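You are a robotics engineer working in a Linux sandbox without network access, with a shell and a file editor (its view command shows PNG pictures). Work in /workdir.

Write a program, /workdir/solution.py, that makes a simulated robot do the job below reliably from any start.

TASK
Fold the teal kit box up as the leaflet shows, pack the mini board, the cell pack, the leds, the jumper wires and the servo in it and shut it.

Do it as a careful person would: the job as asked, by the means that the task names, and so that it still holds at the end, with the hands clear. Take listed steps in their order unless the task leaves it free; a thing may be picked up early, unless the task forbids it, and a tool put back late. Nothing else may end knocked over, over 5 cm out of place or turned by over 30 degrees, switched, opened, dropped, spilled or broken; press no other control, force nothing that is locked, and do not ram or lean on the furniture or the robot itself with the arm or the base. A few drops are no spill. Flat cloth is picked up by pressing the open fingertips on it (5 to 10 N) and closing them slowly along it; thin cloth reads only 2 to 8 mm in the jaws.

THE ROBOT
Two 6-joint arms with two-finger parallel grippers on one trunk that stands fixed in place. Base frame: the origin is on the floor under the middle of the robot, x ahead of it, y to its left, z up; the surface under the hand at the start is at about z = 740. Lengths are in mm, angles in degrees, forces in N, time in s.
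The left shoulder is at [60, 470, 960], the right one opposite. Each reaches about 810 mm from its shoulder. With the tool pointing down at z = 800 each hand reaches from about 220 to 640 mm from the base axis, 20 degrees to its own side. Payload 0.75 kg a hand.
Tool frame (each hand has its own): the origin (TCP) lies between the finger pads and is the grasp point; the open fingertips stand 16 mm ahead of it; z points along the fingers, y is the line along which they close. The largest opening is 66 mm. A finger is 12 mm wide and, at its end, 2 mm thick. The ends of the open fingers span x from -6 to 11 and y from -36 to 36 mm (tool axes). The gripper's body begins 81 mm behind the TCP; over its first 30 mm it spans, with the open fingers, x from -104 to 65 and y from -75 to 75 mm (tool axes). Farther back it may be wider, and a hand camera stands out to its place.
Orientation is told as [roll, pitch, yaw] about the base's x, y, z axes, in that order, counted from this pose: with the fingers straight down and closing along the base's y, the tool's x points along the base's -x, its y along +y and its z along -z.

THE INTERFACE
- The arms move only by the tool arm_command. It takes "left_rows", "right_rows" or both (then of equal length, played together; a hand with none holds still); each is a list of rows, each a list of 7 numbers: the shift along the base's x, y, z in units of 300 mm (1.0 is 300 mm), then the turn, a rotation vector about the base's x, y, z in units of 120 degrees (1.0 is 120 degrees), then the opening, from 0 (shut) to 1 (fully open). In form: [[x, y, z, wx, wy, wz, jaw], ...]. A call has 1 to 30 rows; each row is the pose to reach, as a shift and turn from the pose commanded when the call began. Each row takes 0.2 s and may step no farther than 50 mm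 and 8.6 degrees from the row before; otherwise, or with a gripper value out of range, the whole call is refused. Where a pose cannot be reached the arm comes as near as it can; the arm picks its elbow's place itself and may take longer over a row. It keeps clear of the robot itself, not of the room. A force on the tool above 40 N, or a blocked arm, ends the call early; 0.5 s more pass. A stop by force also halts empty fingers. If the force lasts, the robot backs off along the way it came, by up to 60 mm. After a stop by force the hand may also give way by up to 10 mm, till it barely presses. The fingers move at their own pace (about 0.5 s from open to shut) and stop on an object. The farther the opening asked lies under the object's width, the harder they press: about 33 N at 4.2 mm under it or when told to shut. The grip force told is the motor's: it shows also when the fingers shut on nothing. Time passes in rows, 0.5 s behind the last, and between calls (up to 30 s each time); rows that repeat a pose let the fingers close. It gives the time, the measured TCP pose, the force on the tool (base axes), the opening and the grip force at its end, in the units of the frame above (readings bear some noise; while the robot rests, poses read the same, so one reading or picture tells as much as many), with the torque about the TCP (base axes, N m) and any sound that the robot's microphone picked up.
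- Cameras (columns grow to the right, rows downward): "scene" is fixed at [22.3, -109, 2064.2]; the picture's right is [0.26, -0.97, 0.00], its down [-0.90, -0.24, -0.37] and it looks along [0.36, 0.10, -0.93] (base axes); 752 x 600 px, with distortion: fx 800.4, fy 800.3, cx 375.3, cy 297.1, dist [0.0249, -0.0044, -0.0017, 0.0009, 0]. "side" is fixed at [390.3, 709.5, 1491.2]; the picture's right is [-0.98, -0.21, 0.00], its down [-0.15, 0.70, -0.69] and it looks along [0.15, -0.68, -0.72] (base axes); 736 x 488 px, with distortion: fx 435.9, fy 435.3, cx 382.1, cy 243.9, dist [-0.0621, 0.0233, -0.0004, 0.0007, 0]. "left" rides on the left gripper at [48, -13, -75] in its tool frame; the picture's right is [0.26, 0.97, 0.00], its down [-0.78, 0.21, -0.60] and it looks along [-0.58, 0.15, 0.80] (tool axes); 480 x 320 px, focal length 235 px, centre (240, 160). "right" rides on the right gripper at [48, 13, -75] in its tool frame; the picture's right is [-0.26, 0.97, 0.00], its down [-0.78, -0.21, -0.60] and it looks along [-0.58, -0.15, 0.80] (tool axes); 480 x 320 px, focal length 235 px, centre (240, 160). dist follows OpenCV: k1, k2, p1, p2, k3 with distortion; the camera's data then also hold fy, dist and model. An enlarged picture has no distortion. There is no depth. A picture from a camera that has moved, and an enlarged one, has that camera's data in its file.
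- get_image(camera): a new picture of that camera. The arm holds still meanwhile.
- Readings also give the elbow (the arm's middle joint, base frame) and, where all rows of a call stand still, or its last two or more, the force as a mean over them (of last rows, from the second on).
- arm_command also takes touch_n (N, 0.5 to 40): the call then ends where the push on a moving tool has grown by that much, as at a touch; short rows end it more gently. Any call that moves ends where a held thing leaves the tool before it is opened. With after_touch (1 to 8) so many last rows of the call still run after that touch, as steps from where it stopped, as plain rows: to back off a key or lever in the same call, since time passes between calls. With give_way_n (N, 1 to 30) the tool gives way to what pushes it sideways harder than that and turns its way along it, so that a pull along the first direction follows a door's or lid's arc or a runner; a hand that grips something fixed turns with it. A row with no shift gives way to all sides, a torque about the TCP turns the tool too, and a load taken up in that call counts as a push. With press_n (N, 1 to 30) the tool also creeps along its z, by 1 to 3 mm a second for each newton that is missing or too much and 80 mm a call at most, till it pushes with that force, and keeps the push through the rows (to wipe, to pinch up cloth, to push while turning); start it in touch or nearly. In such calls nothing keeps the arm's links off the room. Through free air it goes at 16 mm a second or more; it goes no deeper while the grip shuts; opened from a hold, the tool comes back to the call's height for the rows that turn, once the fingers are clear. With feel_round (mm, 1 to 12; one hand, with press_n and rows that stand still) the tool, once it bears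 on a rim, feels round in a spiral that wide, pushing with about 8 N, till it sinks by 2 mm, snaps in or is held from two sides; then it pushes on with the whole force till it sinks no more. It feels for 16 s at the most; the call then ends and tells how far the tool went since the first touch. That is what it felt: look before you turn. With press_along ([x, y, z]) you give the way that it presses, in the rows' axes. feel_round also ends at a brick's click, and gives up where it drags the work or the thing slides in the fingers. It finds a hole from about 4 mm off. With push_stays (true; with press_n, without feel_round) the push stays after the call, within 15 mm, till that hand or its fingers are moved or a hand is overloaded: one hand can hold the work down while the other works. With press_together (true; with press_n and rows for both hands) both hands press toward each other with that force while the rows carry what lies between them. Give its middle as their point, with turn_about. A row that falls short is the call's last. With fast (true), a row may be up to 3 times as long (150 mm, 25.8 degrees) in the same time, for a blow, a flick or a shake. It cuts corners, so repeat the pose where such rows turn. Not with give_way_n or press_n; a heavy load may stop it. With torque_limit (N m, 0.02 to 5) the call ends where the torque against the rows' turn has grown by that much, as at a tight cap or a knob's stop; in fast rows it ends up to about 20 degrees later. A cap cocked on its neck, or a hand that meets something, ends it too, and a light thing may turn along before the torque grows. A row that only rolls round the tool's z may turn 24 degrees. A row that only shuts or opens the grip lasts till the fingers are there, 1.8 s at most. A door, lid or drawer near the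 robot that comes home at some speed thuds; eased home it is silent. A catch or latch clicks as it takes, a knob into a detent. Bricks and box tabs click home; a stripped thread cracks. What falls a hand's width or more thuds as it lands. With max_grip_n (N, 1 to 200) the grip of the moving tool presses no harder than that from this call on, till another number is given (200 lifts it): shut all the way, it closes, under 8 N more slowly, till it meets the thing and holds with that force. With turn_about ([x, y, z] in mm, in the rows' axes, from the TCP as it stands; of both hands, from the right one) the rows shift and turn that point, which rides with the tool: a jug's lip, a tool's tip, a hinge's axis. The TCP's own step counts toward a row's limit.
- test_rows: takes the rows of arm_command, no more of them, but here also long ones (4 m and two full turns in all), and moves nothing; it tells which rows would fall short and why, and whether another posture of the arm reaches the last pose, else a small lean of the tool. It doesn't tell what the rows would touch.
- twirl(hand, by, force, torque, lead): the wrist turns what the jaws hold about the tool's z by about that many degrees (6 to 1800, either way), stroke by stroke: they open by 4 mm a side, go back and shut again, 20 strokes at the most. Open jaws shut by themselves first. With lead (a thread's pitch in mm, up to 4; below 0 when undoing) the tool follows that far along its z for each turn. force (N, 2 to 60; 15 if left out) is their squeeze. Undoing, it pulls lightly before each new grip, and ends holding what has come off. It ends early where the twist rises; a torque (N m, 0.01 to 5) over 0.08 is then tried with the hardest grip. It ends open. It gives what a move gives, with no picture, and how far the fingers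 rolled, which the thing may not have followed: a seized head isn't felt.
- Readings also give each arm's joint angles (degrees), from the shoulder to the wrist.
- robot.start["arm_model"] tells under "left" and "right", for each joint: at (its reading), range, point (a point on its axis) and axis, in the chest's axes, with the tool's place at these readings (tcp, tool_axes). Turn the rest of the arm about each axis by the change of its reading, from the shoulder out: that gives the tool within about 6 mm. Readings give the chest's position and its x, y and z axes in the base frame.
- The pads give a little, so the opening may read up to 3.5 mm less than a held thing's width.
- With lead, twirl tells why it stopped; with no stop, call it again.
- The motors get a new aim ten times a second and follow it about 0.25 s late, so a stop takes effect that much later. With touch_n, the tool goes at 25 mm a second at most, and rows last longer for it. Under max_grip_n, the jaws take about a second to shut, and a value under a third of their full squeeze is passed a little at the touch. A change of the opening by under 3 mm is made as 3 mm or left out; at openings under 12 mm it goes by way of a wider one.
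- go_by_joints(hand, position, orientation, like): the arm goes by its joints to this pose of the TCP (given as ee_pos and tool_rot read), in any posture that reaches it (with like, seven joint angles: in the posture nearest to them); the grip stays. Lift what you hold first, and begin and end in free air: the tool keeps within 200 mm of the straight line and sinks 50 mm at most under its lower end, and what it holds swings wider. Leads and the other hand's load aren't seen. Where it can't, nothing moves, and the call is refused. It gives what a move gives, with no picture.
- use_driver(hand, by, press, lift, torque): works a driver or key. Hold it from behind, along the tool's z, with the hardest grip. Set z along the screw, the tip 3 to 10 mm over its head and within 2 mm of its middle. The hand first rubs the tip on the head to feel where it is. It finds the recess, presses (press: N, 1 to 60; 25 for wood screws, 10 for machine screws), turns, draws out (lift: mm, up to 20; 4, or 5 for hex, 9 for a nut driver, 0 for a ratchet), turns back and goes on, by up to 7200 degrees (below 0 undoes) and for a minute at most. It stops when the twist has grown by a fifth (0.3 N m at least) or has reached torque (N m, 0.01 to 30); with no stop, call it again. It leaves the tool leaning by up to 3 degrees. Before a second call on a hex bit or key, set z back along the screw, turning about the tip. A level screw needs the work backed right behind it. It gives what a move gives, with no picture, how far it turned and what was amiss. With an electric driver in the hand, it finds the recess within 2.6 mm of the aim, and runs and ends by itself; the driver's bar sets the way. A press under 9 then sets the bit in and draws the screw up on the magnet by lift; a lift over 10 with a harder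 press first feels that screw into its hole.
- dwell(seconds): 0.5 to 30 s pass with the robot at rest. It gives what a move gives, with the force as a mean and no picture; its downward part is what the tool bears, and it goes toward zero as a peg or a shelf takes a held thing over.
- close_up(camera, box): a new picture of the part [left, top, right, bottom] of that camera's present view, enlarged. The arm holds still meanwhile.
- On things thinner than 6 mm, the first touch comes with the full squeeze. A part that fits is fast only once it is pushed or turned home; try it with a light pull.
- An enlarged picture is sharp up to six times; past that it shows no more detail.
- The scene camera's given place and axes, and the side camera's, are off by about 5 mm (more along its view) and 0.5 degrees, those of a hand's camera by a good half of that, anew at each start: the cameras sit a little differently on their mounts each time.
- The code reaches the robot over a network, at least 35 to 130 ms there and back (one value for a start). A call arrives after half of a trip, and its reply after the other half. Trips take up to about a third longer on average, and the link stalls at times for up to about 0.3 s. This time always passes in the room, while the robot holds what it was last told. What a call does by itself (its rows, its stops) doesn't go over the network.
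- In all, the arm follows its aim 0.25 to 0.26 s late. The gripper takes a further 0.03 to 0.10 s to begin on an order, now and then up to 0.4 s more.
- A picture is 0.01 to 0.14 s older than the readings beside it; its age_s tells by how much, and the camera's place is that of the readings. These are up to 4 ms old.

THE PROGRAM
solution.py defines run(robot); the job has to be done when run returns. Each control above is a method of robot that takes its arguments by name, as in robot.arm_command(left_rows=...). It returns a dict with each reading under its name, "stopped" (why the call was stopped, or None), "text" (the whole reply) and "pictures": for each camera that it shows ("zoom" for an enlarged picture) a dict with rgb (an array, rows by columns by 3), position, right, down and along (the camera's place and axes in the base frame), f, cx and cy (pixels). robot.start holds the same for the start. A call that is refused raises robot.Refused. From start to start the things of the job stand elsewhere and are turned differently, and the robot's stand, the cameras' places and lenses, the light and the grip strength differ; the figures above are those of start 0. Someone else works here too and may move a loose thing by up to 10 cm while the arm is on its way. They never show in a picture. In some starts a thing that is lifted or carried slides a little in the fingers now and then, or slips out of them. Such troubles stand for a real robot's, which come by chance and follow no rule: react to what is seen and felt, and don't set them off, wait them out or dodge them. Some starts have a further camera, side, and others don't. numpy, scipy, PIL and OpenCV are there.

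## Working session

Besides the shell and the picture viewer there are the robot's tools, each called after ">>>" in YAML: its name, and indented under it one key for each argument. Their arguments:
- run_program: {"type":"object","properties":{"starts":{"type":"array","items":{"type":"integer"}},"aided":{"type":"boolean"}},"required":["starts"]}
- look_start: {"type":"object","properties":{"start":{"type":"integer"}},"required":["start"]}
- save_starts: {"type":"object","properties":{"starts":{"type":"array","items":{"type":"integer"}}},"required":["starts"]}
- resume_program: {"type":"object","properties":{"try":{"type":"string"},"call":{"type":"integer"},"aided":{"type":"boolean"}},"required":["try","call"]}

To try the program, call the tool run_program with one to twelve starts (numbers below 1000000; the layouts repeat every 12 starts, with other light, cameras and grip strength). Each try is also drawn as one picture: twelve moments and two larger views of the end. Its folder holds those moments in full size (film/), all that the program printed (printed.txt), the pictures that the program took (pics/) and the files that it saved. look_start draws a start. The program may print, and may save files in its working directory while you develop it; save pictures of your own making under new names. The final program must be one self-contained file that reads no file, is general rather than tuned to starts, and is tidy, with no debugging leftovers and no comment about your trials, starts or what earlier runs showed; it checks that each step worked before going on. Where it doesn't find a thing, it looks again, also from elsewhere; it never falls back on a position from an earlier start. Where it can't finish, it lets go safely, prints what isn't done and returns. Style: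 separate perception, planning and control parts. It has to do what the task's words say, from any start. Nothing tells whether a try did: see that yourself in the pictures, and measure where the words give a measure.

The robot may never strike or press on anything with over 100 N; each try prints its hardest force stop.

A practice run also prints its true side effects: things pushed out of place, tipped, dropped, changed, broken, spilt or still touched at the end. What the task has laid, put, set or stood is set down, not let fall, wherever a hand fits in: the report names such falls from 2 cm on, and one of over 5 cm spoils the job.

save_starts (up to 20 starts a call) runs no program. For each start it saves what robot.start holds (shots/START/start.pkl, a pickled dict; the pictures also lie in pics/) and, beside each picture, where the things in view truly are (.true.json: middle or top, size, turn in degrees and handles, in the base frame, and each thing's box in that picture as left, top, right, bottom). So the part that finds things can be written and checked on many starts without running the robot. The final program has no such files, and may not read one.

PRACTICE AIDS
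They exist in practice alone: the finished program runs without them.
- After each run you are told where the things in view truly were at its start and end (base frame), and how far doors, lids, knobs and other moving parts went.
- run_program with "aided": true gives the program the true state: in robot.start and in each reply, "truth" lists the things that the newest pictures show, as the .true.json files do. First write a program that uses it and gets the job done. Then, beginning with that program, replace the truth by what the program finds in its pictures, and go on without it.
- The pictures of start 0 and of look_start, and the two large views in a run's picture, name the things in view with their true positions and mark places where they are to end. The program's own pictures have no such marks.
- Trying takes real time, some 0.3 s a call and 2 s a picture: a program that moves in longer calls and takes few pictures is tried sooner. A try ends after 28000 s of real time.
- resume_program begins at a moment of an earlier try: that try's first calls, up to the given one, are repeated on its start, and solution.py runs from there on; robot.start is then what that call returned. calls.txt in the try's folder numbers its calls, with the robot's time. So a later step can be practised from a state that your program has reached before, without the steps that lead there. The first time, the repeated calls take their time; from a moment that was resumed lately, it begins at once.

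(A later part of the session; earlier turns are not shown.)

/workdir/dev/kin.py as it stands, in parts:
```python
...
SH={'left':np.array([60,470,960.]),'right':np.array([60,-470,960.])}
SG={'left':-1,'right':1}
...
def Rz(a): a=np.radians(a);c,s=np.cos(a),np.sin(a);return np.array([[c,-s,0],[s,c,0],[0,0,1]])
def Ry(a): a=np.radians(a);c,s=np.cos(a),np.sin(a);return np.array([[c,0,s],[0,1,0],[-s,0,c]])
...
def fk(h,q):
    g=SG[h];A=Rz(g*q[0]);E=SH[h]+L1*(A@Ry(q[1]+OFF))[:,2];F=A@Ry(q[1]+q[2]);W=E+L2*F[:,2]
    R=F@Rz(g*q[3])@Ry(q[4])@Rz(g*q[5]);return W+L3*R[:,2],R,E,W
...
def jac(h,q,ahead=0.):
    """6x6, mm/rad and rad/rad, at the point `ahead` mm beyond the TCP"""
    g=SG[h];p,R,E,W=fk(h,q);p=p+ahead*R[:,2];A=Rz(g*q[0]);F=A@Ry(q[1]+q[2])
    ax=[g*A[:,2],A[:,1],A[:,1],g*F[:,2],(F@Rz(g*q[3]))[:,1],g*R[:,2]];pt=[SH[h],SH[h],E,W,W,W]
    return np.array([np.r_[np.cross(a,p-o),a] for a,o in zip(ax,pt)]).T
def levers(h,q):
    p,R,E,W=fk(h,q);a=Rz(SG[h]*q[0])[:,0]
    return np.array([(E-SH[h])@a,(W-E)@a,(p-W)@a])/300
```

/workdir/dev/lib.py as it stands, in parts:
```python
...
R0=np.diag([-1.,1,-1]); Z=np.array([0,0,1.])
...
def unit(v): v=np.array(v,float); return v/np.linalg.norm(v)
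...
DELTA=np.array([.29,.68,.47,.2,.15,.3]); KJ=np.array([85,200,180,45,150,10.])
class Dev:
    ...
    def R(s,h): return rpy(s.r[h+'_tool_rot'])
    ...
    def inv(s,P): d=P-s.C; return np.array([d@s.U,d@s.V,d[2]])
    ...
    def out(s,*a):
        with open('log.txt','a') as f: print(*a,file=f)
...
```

View /tmp/a.png

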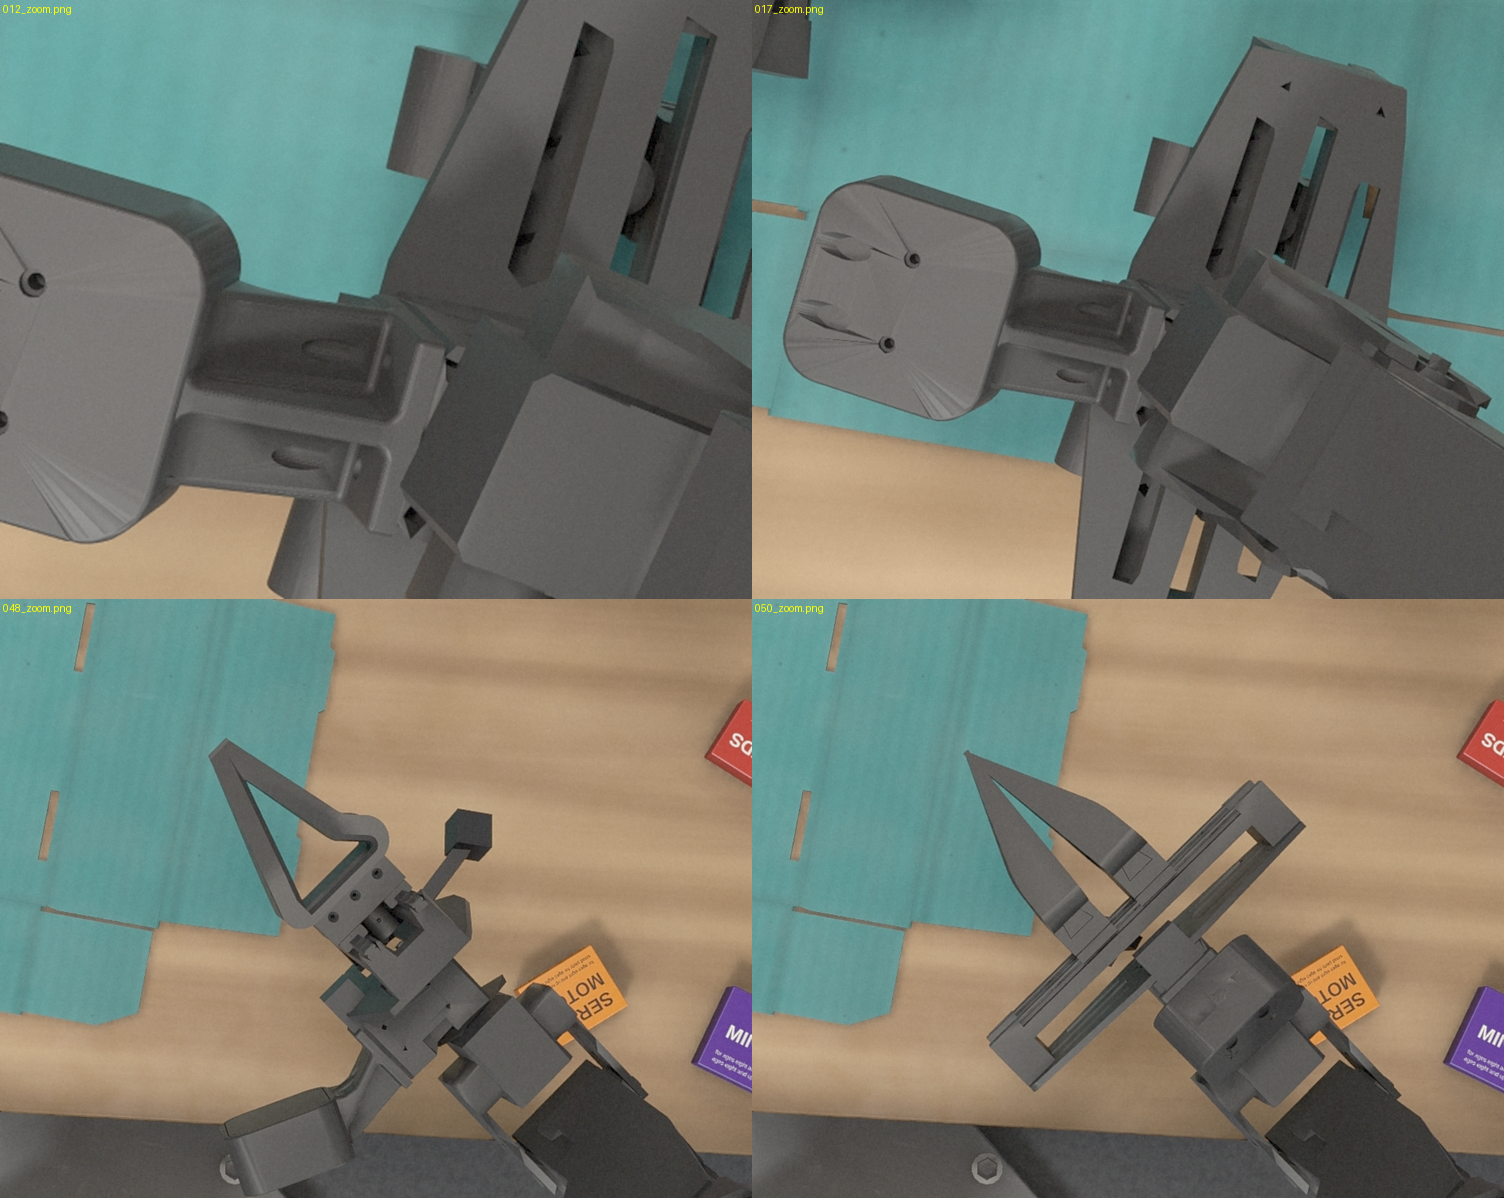

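```bash
cd /workdir
cat > dev/vis.py <<'E'
import numpy as np,cv2
from scipy.spatial.transform import Rotation as Rot
HALF=[(0,-201.5),(32,-201.5),(34,-204.5),(65,-204.5),(67,-201.5),(85.7,-201.5),(88.7,-139.6),(92.5,-139.6),(94,-137.5),(137,-137.5),(147.3,-119),(147.3,-78.4),(149.5,-78.4),(149.5,78.4),(147.3,78.4),(147.3,119),(137,137.5),(94,137.5),(91.3,139.6),(87.3,139.6),(87.3,146),(96,148.5),(106,154),(116,165),(136.8,201),(136.8,266),(87.3,286),(87.3,292.5),(82,292.5),(70.3,342),(0,342)]
OUT=np.array(HALF+[(-u,v) for u,v in HALF[-2:0:-1]],float)
def samples(poly,step=6):
    P=[];T=[]
    for a,b in zip(poly,np.roll(poly,-1,0)):
        L=np.linalg.norm(b-a)
        if L<9: continue
        for s in np.linspace(3,L-3,max(1,int(L/step))): P.append(a+(b-a)*s/L);T.append((b-a)/L)
    return np.array(P),np.array(T)
class Cam:
    def __init__(s,p):
        s.c=np.array(p['position'],float);s.R=Rot.from_matrix(np.array([p['right'],p['down'],p['along']]).T).as_matrix()
        s.f=np.array([p['f'],p.get('fy',p['f'])]);s.o=np.array([p['cx'],p['cy']]);s.k=np.array(p.get('dist',[0]*5),float);s.rgb=p['rgb']
    def proj(s,P):
        d=(np.array(P,float)-s.c)@s.R;z=np.maximum(d[...,2],1e-3);x=d[...,0]/z;y=d[...,1]/z;r=x*x+y*y;k=s.k
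        g=1+r*(k[0]+r*(k[1]+r*k[4]))
        return np.stack([x*g+2*k[2]*x*y+k[3]*(r+2*x*x),y*g+k[2]*(r+2*y*y)+2*k[3]*x*y],-1)*s.f+s.o
def teal(rgb):
    a=cv2.GaussianBlur(rgb.astype('f4'),(0,0),.7)
    return (a[...,1]+a[...,2]-2*a[...,0])/(a.sum(-1)+30),a.mean(-1)
def look(im,xy): return cv2.remap(im,xy[...,0].astype('f4'),xy[...,1].astype('f4'),cv2.INTER_LINEAR,borderMode=cv2.BORDER_CONSTANT,borderValue=np.nan)
def fit_cam(cam,C,yaw,dbg=None):
    P,T=samples(OUT);A=Rot.from_euler('z',yaw,degrees=True).as_matrix()
    P=np.c_[P,np.full(len(P),3)]@A.T+C;T3=np.c_[T,0*T[:,0]]@A.T;N3=np.cross(T3,[0,0,1])
    t,br=teal(cam.rgb);lin=cv2.GaussianBlur(cam.rgb.astype('f4')@np.array([-2,1,1],'f4'),(0,0),.6);c0=cam.c.copy();R0=cam.R.copy();x=np.zeros(6)
    def setx(x): cam.c=c0+x[:3];cam.R=Rot.from_rotvec(x[3:],degrees=True).as_matrix()@R0
    for rng in(30,30,20,14,8,5,4,4):
        q=cam.proj(P);tq=cam.proj(P+T3)-q;tq/=np.linalg.norm(tq,axis=1)[:,None]+1e-9;n=np.c_[tq[:,1],-tq[:,0]];n*=np.sign(((cam.proj(P+N3)-q)*n).sum(1))[:,None]
        s=np.arange(-rng-4,rng+4.1,.5);XY=q[:,None]+n[:,None]*s[None,:,None];v=look(t,XY);g=look(lin,XY)
        ins=v[:,:-16];outs=v[:,16:];sc=np.nan_to_num(np.where((ins>.2)&(outs<-.12),g[:,6:-10]-g[:,10:-6],0))
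        k=np.argmax(sc,1);ok=(sc.max(1)>15)&(k>0)&(k<sc.shape[1]-1)&((P-cam.c)@cam.R[:,2]>20)
        if ok.sum()<12: return None
        i=np.where(ok)[0];a,b,c=sc[i,k[i]-1],sc[i,k[i]],sc[i,k[i]+1];off=s[8:-8][k[i]]+.25*(a-c)/(a-2*b+c-1e-6);tg=q[i]+n[i]*off[:,None]
        def res(x): setx(x);return ((cam.proj(P[i])-tg)*n[i]).sum(1)
        for it in range(4):
            r=res(x);J=np.array([(res(x+e*1e-3)-r)/1e-3 for e in np.eye(6)]).T;w=1/(1+(r/max(.7,rng/6))**2)
            pr=np.diag([1/15**2]*3+[1/5**2]*3)*(.3 if rng<10 else rng**2/4);H=J.T@(J*w[:,None])+pr;x=x-np.linalg.solve(H,J.T@(w*r)+pr@x)
        r=res(x)
    if dbg:
        im=cv2.resize(cam.rgb[...,::-1],None,fx=2,fy=2)
        for p in cam.proj(P):
            if abs(p).max()<2000: cv2.circle(im,tuple(map(int,p*2+.5)),1,(0,0,255),-1)
        cv2.imwrite(dbg,im)
    return x,int((abs(r)<1.5).sum()),np.sqrt(np.diag(np.linalg.inv(H)))*.5,np.median(abs(r))
E
cat > /tmp/an.py <<'E'
import sys; sys.path.insert(0,'/workdir/dev')
from lib import *; from vis import *
import pickle
D=pickle.load(open('runs/006_start1/data.pkl','rb'))['data'];out=[]
for k,e in enumerate(D):
    if 'pic' not in e: continue
    cam=Cam(e['pic']);c0=cam.c.copy();f=fit_cam(cam,np.array([393,57,740.]),-0.45,f'/tmp/f{k:03d}.png')
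    if f is None: continue
    x,n,sd,md=f;dR=Rot.from_rotvec(x[3:],degrees=True).as_matrix();tip=e['p']+16*e['R'][:,2];dt=cam.c+dR@(tip-c0)-tip
    if sd[:3].max()<1.5 and md<.6:
        out.append(dict(e,pic=None,dt=dt,dr=x[3:],sd=sd))
        print(k,e['h'][0],e['tag'][0],n,'tip',dt,'rot',x[3:],'rot tool',x[3:]@e['R'],'q',e['qm'].round(0))
pickle.dump(out,open('/tmp/kinerr.pkl','wb'))
E
python3 /tmp/an.py | sed 's/  */ /g;s/\. / /g'
```

```text
1 l b 88 tip [ 1.1 4.9 -0.7] rot [ 1.8 -1 -2 ] rot tool [-1.5 -1.6 1.8] q [46 27 95 0 63 62.]
2 l s 83 tip [ 0.8 5.5 -0.7] rot [ 1.7 -1.1 -2.1] rot tool [-1.3 -1.7 2 ] q [47 25 98 -2 60 65.]
7 l b 97 tip [ 3.8 5 -0.8] rot [ 1.6 -1.5 -1 ] rot tool [-2 -0.8 0.9] q [59 44 52 -2 89 37.]
8 l b 104 tip [-1.4 3 -4.8] rot [ 1.5 -0.8 -2 ] rot tool [-1.1 1.9 1.4] q [ 40 25 103 42 59 -42.]
10 l b 83 tip [4 1.9 0.8] rot [ 1.7 -1.4 -1.6] rot tool [-0.8 -1.5 2.1] q [ 61 14 107 -28 52 81.]
16 l b 102 tip [ 5.6 -0.3 1.7] rot [ 1.7 -1.4 -1.6] rot tool [-1.9 0.1 1.8] q [ 58 21 108 -25 50 16.]
17 l b 121 tip [-4 2.4 -3.3] rot [ 1.8 -0.8 -1.6] rot tool [-1.1 -1.8 1.5] q [30 35 74 27 70 77.]
18 l b 130 tip [ 3.1 4 -0.4] rot [ 1.6 -1.5 -1.4] rot tool [-0.6 -2 1.6] q [ 65 30 79 -11 70 91.]
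19 l b 75 tip [-2.6 4.4 -3.2] rot [ 1.7 -0.7 -1.9] rot tool [-1.7 -0.9 1.7] q [31 23 94 22 63 46.]
25 l b 96 tip [-3 0.3 -3.5] rot [ 1.9 -0.7 -1.7] rot tool [-0.4 -1.6 2.1] q [ 38 23 93 15 46 103.]
28 l b 110 tip [-2.6 2.3 -4.4] rot [ 1.6 -0.3 -2.1] rot tool [-2 -0.1 1.7] q [ 27 8 120 38 53 26.]
29 l s 121 tip [-3.5 1.9 -4.5] rot [ 1.6 -0.1 -2.1] rot tool [-2 0.1 1.8] q [ 25 6 122 41 50 24.]
34 l b 75 tip [-2.6 0.9 -3.1] rot [ 1.6 -0.4 -2.1] rot tool [-0.9 -0.7 2.5] q [ 34 12 121 16 27 72.]
36 l b 72 tip [-4.9 0.7 -4.8] rot [ 1.3 -0.3 -2.5] rot tool [-2.1 1.1 1.6] q [ 25 28 111 57 59 -12.]
37 l b 84 tip [ 5.6 2.6 -0.7] rot [ 1.5 -1.5 -1.3] rot tool [-1.7 1.2 1.3] q [ 64 34 74 -4 72 -16.]
38 l s 81 tip [ 5.8 2.9 -1.6] rot [ 1.4 -1.6 -1.3] rot tool [-1.8 1.2 1.1] q [ 65 34 75 -1 75 -19.]
43 l b 85 tip [-3.4 2.8 -1.5] rot [ 1.9 -0.2 -1.7] rot tool [-0.7 -2.3 0.9] q [25 45 70 20 80 94.]
44 l b 70 tip [-3.2 1.6 -4 ] rot [ 1.4 -1.2 -1.8] rot tool [ 0.1 -1.2 2.3] q [ 54 28 90 16 38 126.]
46 l b 68 tip [-2 2.5 1.3] rot [ 1.5 -1.3 -2.3] rot tool [ 0.9 -1.6 2.4] q [ 43 23 101 -18 53 114.]
54 r b 145 tip [-10.2 -2.8 -0.5] rot [-2.1 0.9 2.5] rot tool [-1.7 2.8 -0.6] q [ 38 26 114 67 48 -94.]
55 r s 142 tip [-10.3 -1.4 -0.9] rot [-2 0.9 2.4] rot tool [-1.7 2.7 -0.8] q [ 36 25 112 64 45 -92.]
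62 r b 110 tip [-4.4 -0.7 -3 ] rot [-3.1 -0.3 0.8] rot tool [ 2.7 1.8 -0.1] q [ 43 43 70 41 60 -10.]
63 r b 129 tip [-4.1 0.1 1 ] rot [-2 -1.1 0.6] rot tool [ 1 1.8 -1.1] q [ 59 33 87 9 41 -31.]
64 r s 128 tip [-4.5 0.7 1.3] rot [-1.8 -1.2 0.7] rot tool [ 1 1.6 -1.2] q [ 60 33 89 5 38 -28.]
69 r b 114 tip [-8.2 3.3 -1 ] rot [-2 -0 1.5] rot tool [ 1 1.7 -1.4] q [ 43 17 108 43 31 -20.]
70 r b 119 tip [-1 1.9 3.2] rot [-2 -2.3 -0.3] rot tool [ 2.8 1.2 -0.1] q [62 40 70 -3 64 -9.]
78 r b 90 tip [-5.3 1.7 -0.8] rot [-2.1 -0.1 1.8] rot tool [ 2.3 -0.1 -1.4] q [ 48 25 106 50 33 35.]
79 r b 105 tip [-6.5 1 -0.1] rot [-1.9 -0.8 1 ] rot tool [ 1 1.6 -1.3] q [ 56 29 98 22 32 -27.]
87 r b 139 tip [ 1.6 -0.3 -0.1] rot [-3.6 -1.6 0.3] rot tool [3.7 1 0.9] q [49 32 79 23 79 1.]
88 r b 82 tip [-2.8 -0 -2.1] rot [-3.1 -0.6 1 ] rot tool [ 3.1 -0.7 -0.6] q [45 32 85 36 54 35.]
90 r b 108 tip [-4.5 1.6 0.8] rot [-2.6 -0.7 0.6] rot tool [ 1.9 1.8 -0.8] q [ 44 30 90 19 47 -20.]
91 r s 108 tip [-5.5 1.7 0.4] rot [-2.5 -0.5 0.6] rot tool [ 1.7 1.8 -0.9] q [ 42 27 92 21 44 -23.]
96 r b 65 tip [2.3 5.7 4.7] rot [-1.9 -2 -0.3] rot tool [ 0.5 -2.7 -0.6] q [ 61 40 77 -13 47 101.]
98 r b 105 tip [-0.6 5 4.5] rot [-1.9 -2.4 0.3] rot tool [ 3 0 -0.7] q [ 54 29 93 -16 52 10.]
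99 r b 81 tip [ 1.2 -0.9 -0.9] rot [-2.6 -1.1 0.5] rot tool [ 0.7 -2.7 -0.7] q [ 55 38 75 22 51 100.]
100 r s 86 tip [ 1.5 -0.3 -1 ] rot [-2.7 -1.3 0.1] rot tool [ 0.8 -2.8 -0.5] q [57 37 74 20 53 98.]
105 r b 120 tip [-8.9 1.8 -0.5] rot [-2 0.3 1.8] rot tool [ 0.6 2.4 -1.1] q [ 43 32 99 53 37 -44.]
```

```bash
cd /workdir; cat > /tmp/an2.py <<'E'
import sys; sys.path.insert(0,'/workdir/dev')
from lib import *
import pickle
np.set_printoptions(precision=2)
D=pickle.load(open('/tmp/kinerr.pkl','rb'))
def skew(v): return np.array([[0,-v[2],v[1]],[v[2],0,-v[0]],[-v[1],v[0],0]])
def design(e,use):
    h=e['h'];q=e['qm'];J=jac(h,q,16);J[:3]*=np.pi/180;p,R,E,W=fk(h,q);tip=p+16*R[:,2];l=levers(h,q);cols={}
    def rigid(o,A): return np.block([[A,-skew(tip-o)@A*np.pi/180],[np.zeros((3,3)),A]])
    cols['off']=(J,[2]*6)
    cols['base']=(rigid(SH[h],np.eye(3)),[3,3,3,.5,.5,.5])
    cols['mount']=(rigid(p+R@[48,13*SG[h],-75],R),[2.5]*3+[.4]*3)
    g=(J[2]*180/np.pi)/300
    cols['flex']=(np.c_[J[:,1]*(l@[1,.6,.2]),J[:,2]*(l@[0,1,.35]),J[:,3]*g[3],J[:,4]*g[4]],[1]*4)
    cols['back']=(J*np.clip((e['qc']-e['qm']+np.array([0,l@[1,.3,.5],l@[0,.3,.9],0,0,0]))/DELTA,-1,1),[.3]*6)
    cols['scale']=(J*np.radians(q-[45,25,90,0,60,0]),[1]*6)
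    cols['len']=(np.r_[np.c_[unit(E-SH[h]),unit(W-E),R[:,2]],np.zeros((3,3))],[2]*3)
    A=Rz(SG[h]*q[0]);cols['tw']=(np.c_[rigid(SH[h],A),rigid(E,A@Ry(q[1])),rigid(W,A@Ry(q[1]+q[2]))],([1]*3+[.4]*3)*3)
    return np.hstack([cols[u][0] for u in use]),np.concatenate([cols[u][1] for u in use])
for use in(['off'],['off','mount'],['off','mount','base'],['off','mount','flex'],['off','mount','flex','base'],['off','mount','flex','base','back'],['off','mount','flex','base','scale'],['off','mount','flex','base','len'],['off','mount','flex','base','tw']):
  for h in('left','right'):
    S=[e for e in D if e['h']==h];A=[];b=[];w=np.array([1,1,1,5,5,5])/.7
    for e in S: a,pr=design(e,use);A.append(a*w[:,None]);b.append(np.r_[e['dt'],e['dr']]*w)
    def sol(ix): M=np.vstack([A[i] for i in ix]);return np.linalg.solve(M.T@M+np.diag(1/pr**2),M.T@np.concatenate([b[i] for i in ix]))
    n=len(S);loo=np.array([(A[i]@sol([j for j in range(n) if j!=i])-b[i])/w for i in range(n)])
    print(use,h,np.sqrt((loo**2).mean(0)))
    if use[-1] in('base',) and len(use)==4: print('    ',sol(range(n)))
E
python3 /tmp/an2.py
```

```text
['off'] left [2.01 1.39 0.78 0.14 0.16 0.2 ]
['off'] right [2.68 2.21 0.86 0.3  0.17 0.14]
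['off', 'mount'] left [1.01 1.04 0.67 0.18 0.17 0.23]
['off', 'mount'] right [0.81 0.66 0.6  0.13 0.13 0.09]
['off', 'mount', 'base'] left [0.91 0.89 0.37 0.12 0.16 0.2 ]
['off', 'mount', 'base'] right [0.51 0.5  0.44 0.09 0.09 0.1 ]
['off', 'mount', 'flex'] left [0.99 0.89 0.62 0.19 0.19 0.2 ]
['off', 'mount', 'flex'] right [0.8  0.64 0.65 0.12 0.14 0.1 ]
['off', 'mount', 'flex', 'base'] left [0.93 0.79 0.44 0.13 0.17 0.2 ]
     [ 0.63  0.13 -0.32 -1.95  0.34 -0.19 -0.4   2.5   1.54 -0.03  0.05 -0.04 -0.21  0.6   0.38  0.13  2.17 -0.97  1.51  0.25 -0.1  -0.04]
['off', 'mount', 'flex', 'base'] right [0.51 0.51 0.46 0.1  0.1  0.1 ]
     [ 0.98  0.15 -0.41 -3.32  1.    2.43 -0.03  3.15 -6.29 -0.04 -0.17  0.03 -0.1   0.08 -0.07  0.15  2.13  3.73 -1.97 -0.35 -0.01  0.06]
['off', 'mount', 'flex', 'base', 'back'] left [0.94 0.82 0.51 0.13 0.18 0.2 ]
['off', 'mount', 'flex', 'base', 'back'] right [0.53 0.49 0.5  0.1  0.1  0.11]
['off', 'mount', 'flex', 'base', 'scale'] left [0.84 0.66 0.49 0.13 0.17 0.18]
['off', 'mount', 'flex', 'base', 'scale'] right [0.52 0.49 0.43 0.09 0.1  0.11]
['off', 'mount', 'flex', 'base', 'len'] left [0.86 0.67 0.44 0.12 0.17 0.2 ]
['off', 'mount', 'flex', 'base', 'len'] right [0.5  0.51 0.45 0.1  0.1  0.1 ]
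['off', 'mount', 'flex', 'base', 'tw'] left [0.86 0.65 0.46 0.12 0.18 0.21]
['off', 'mount', 'flex', 'base', 'tw'] right [0.49 0.52 0.44 0.1  0.1  0.09]
```

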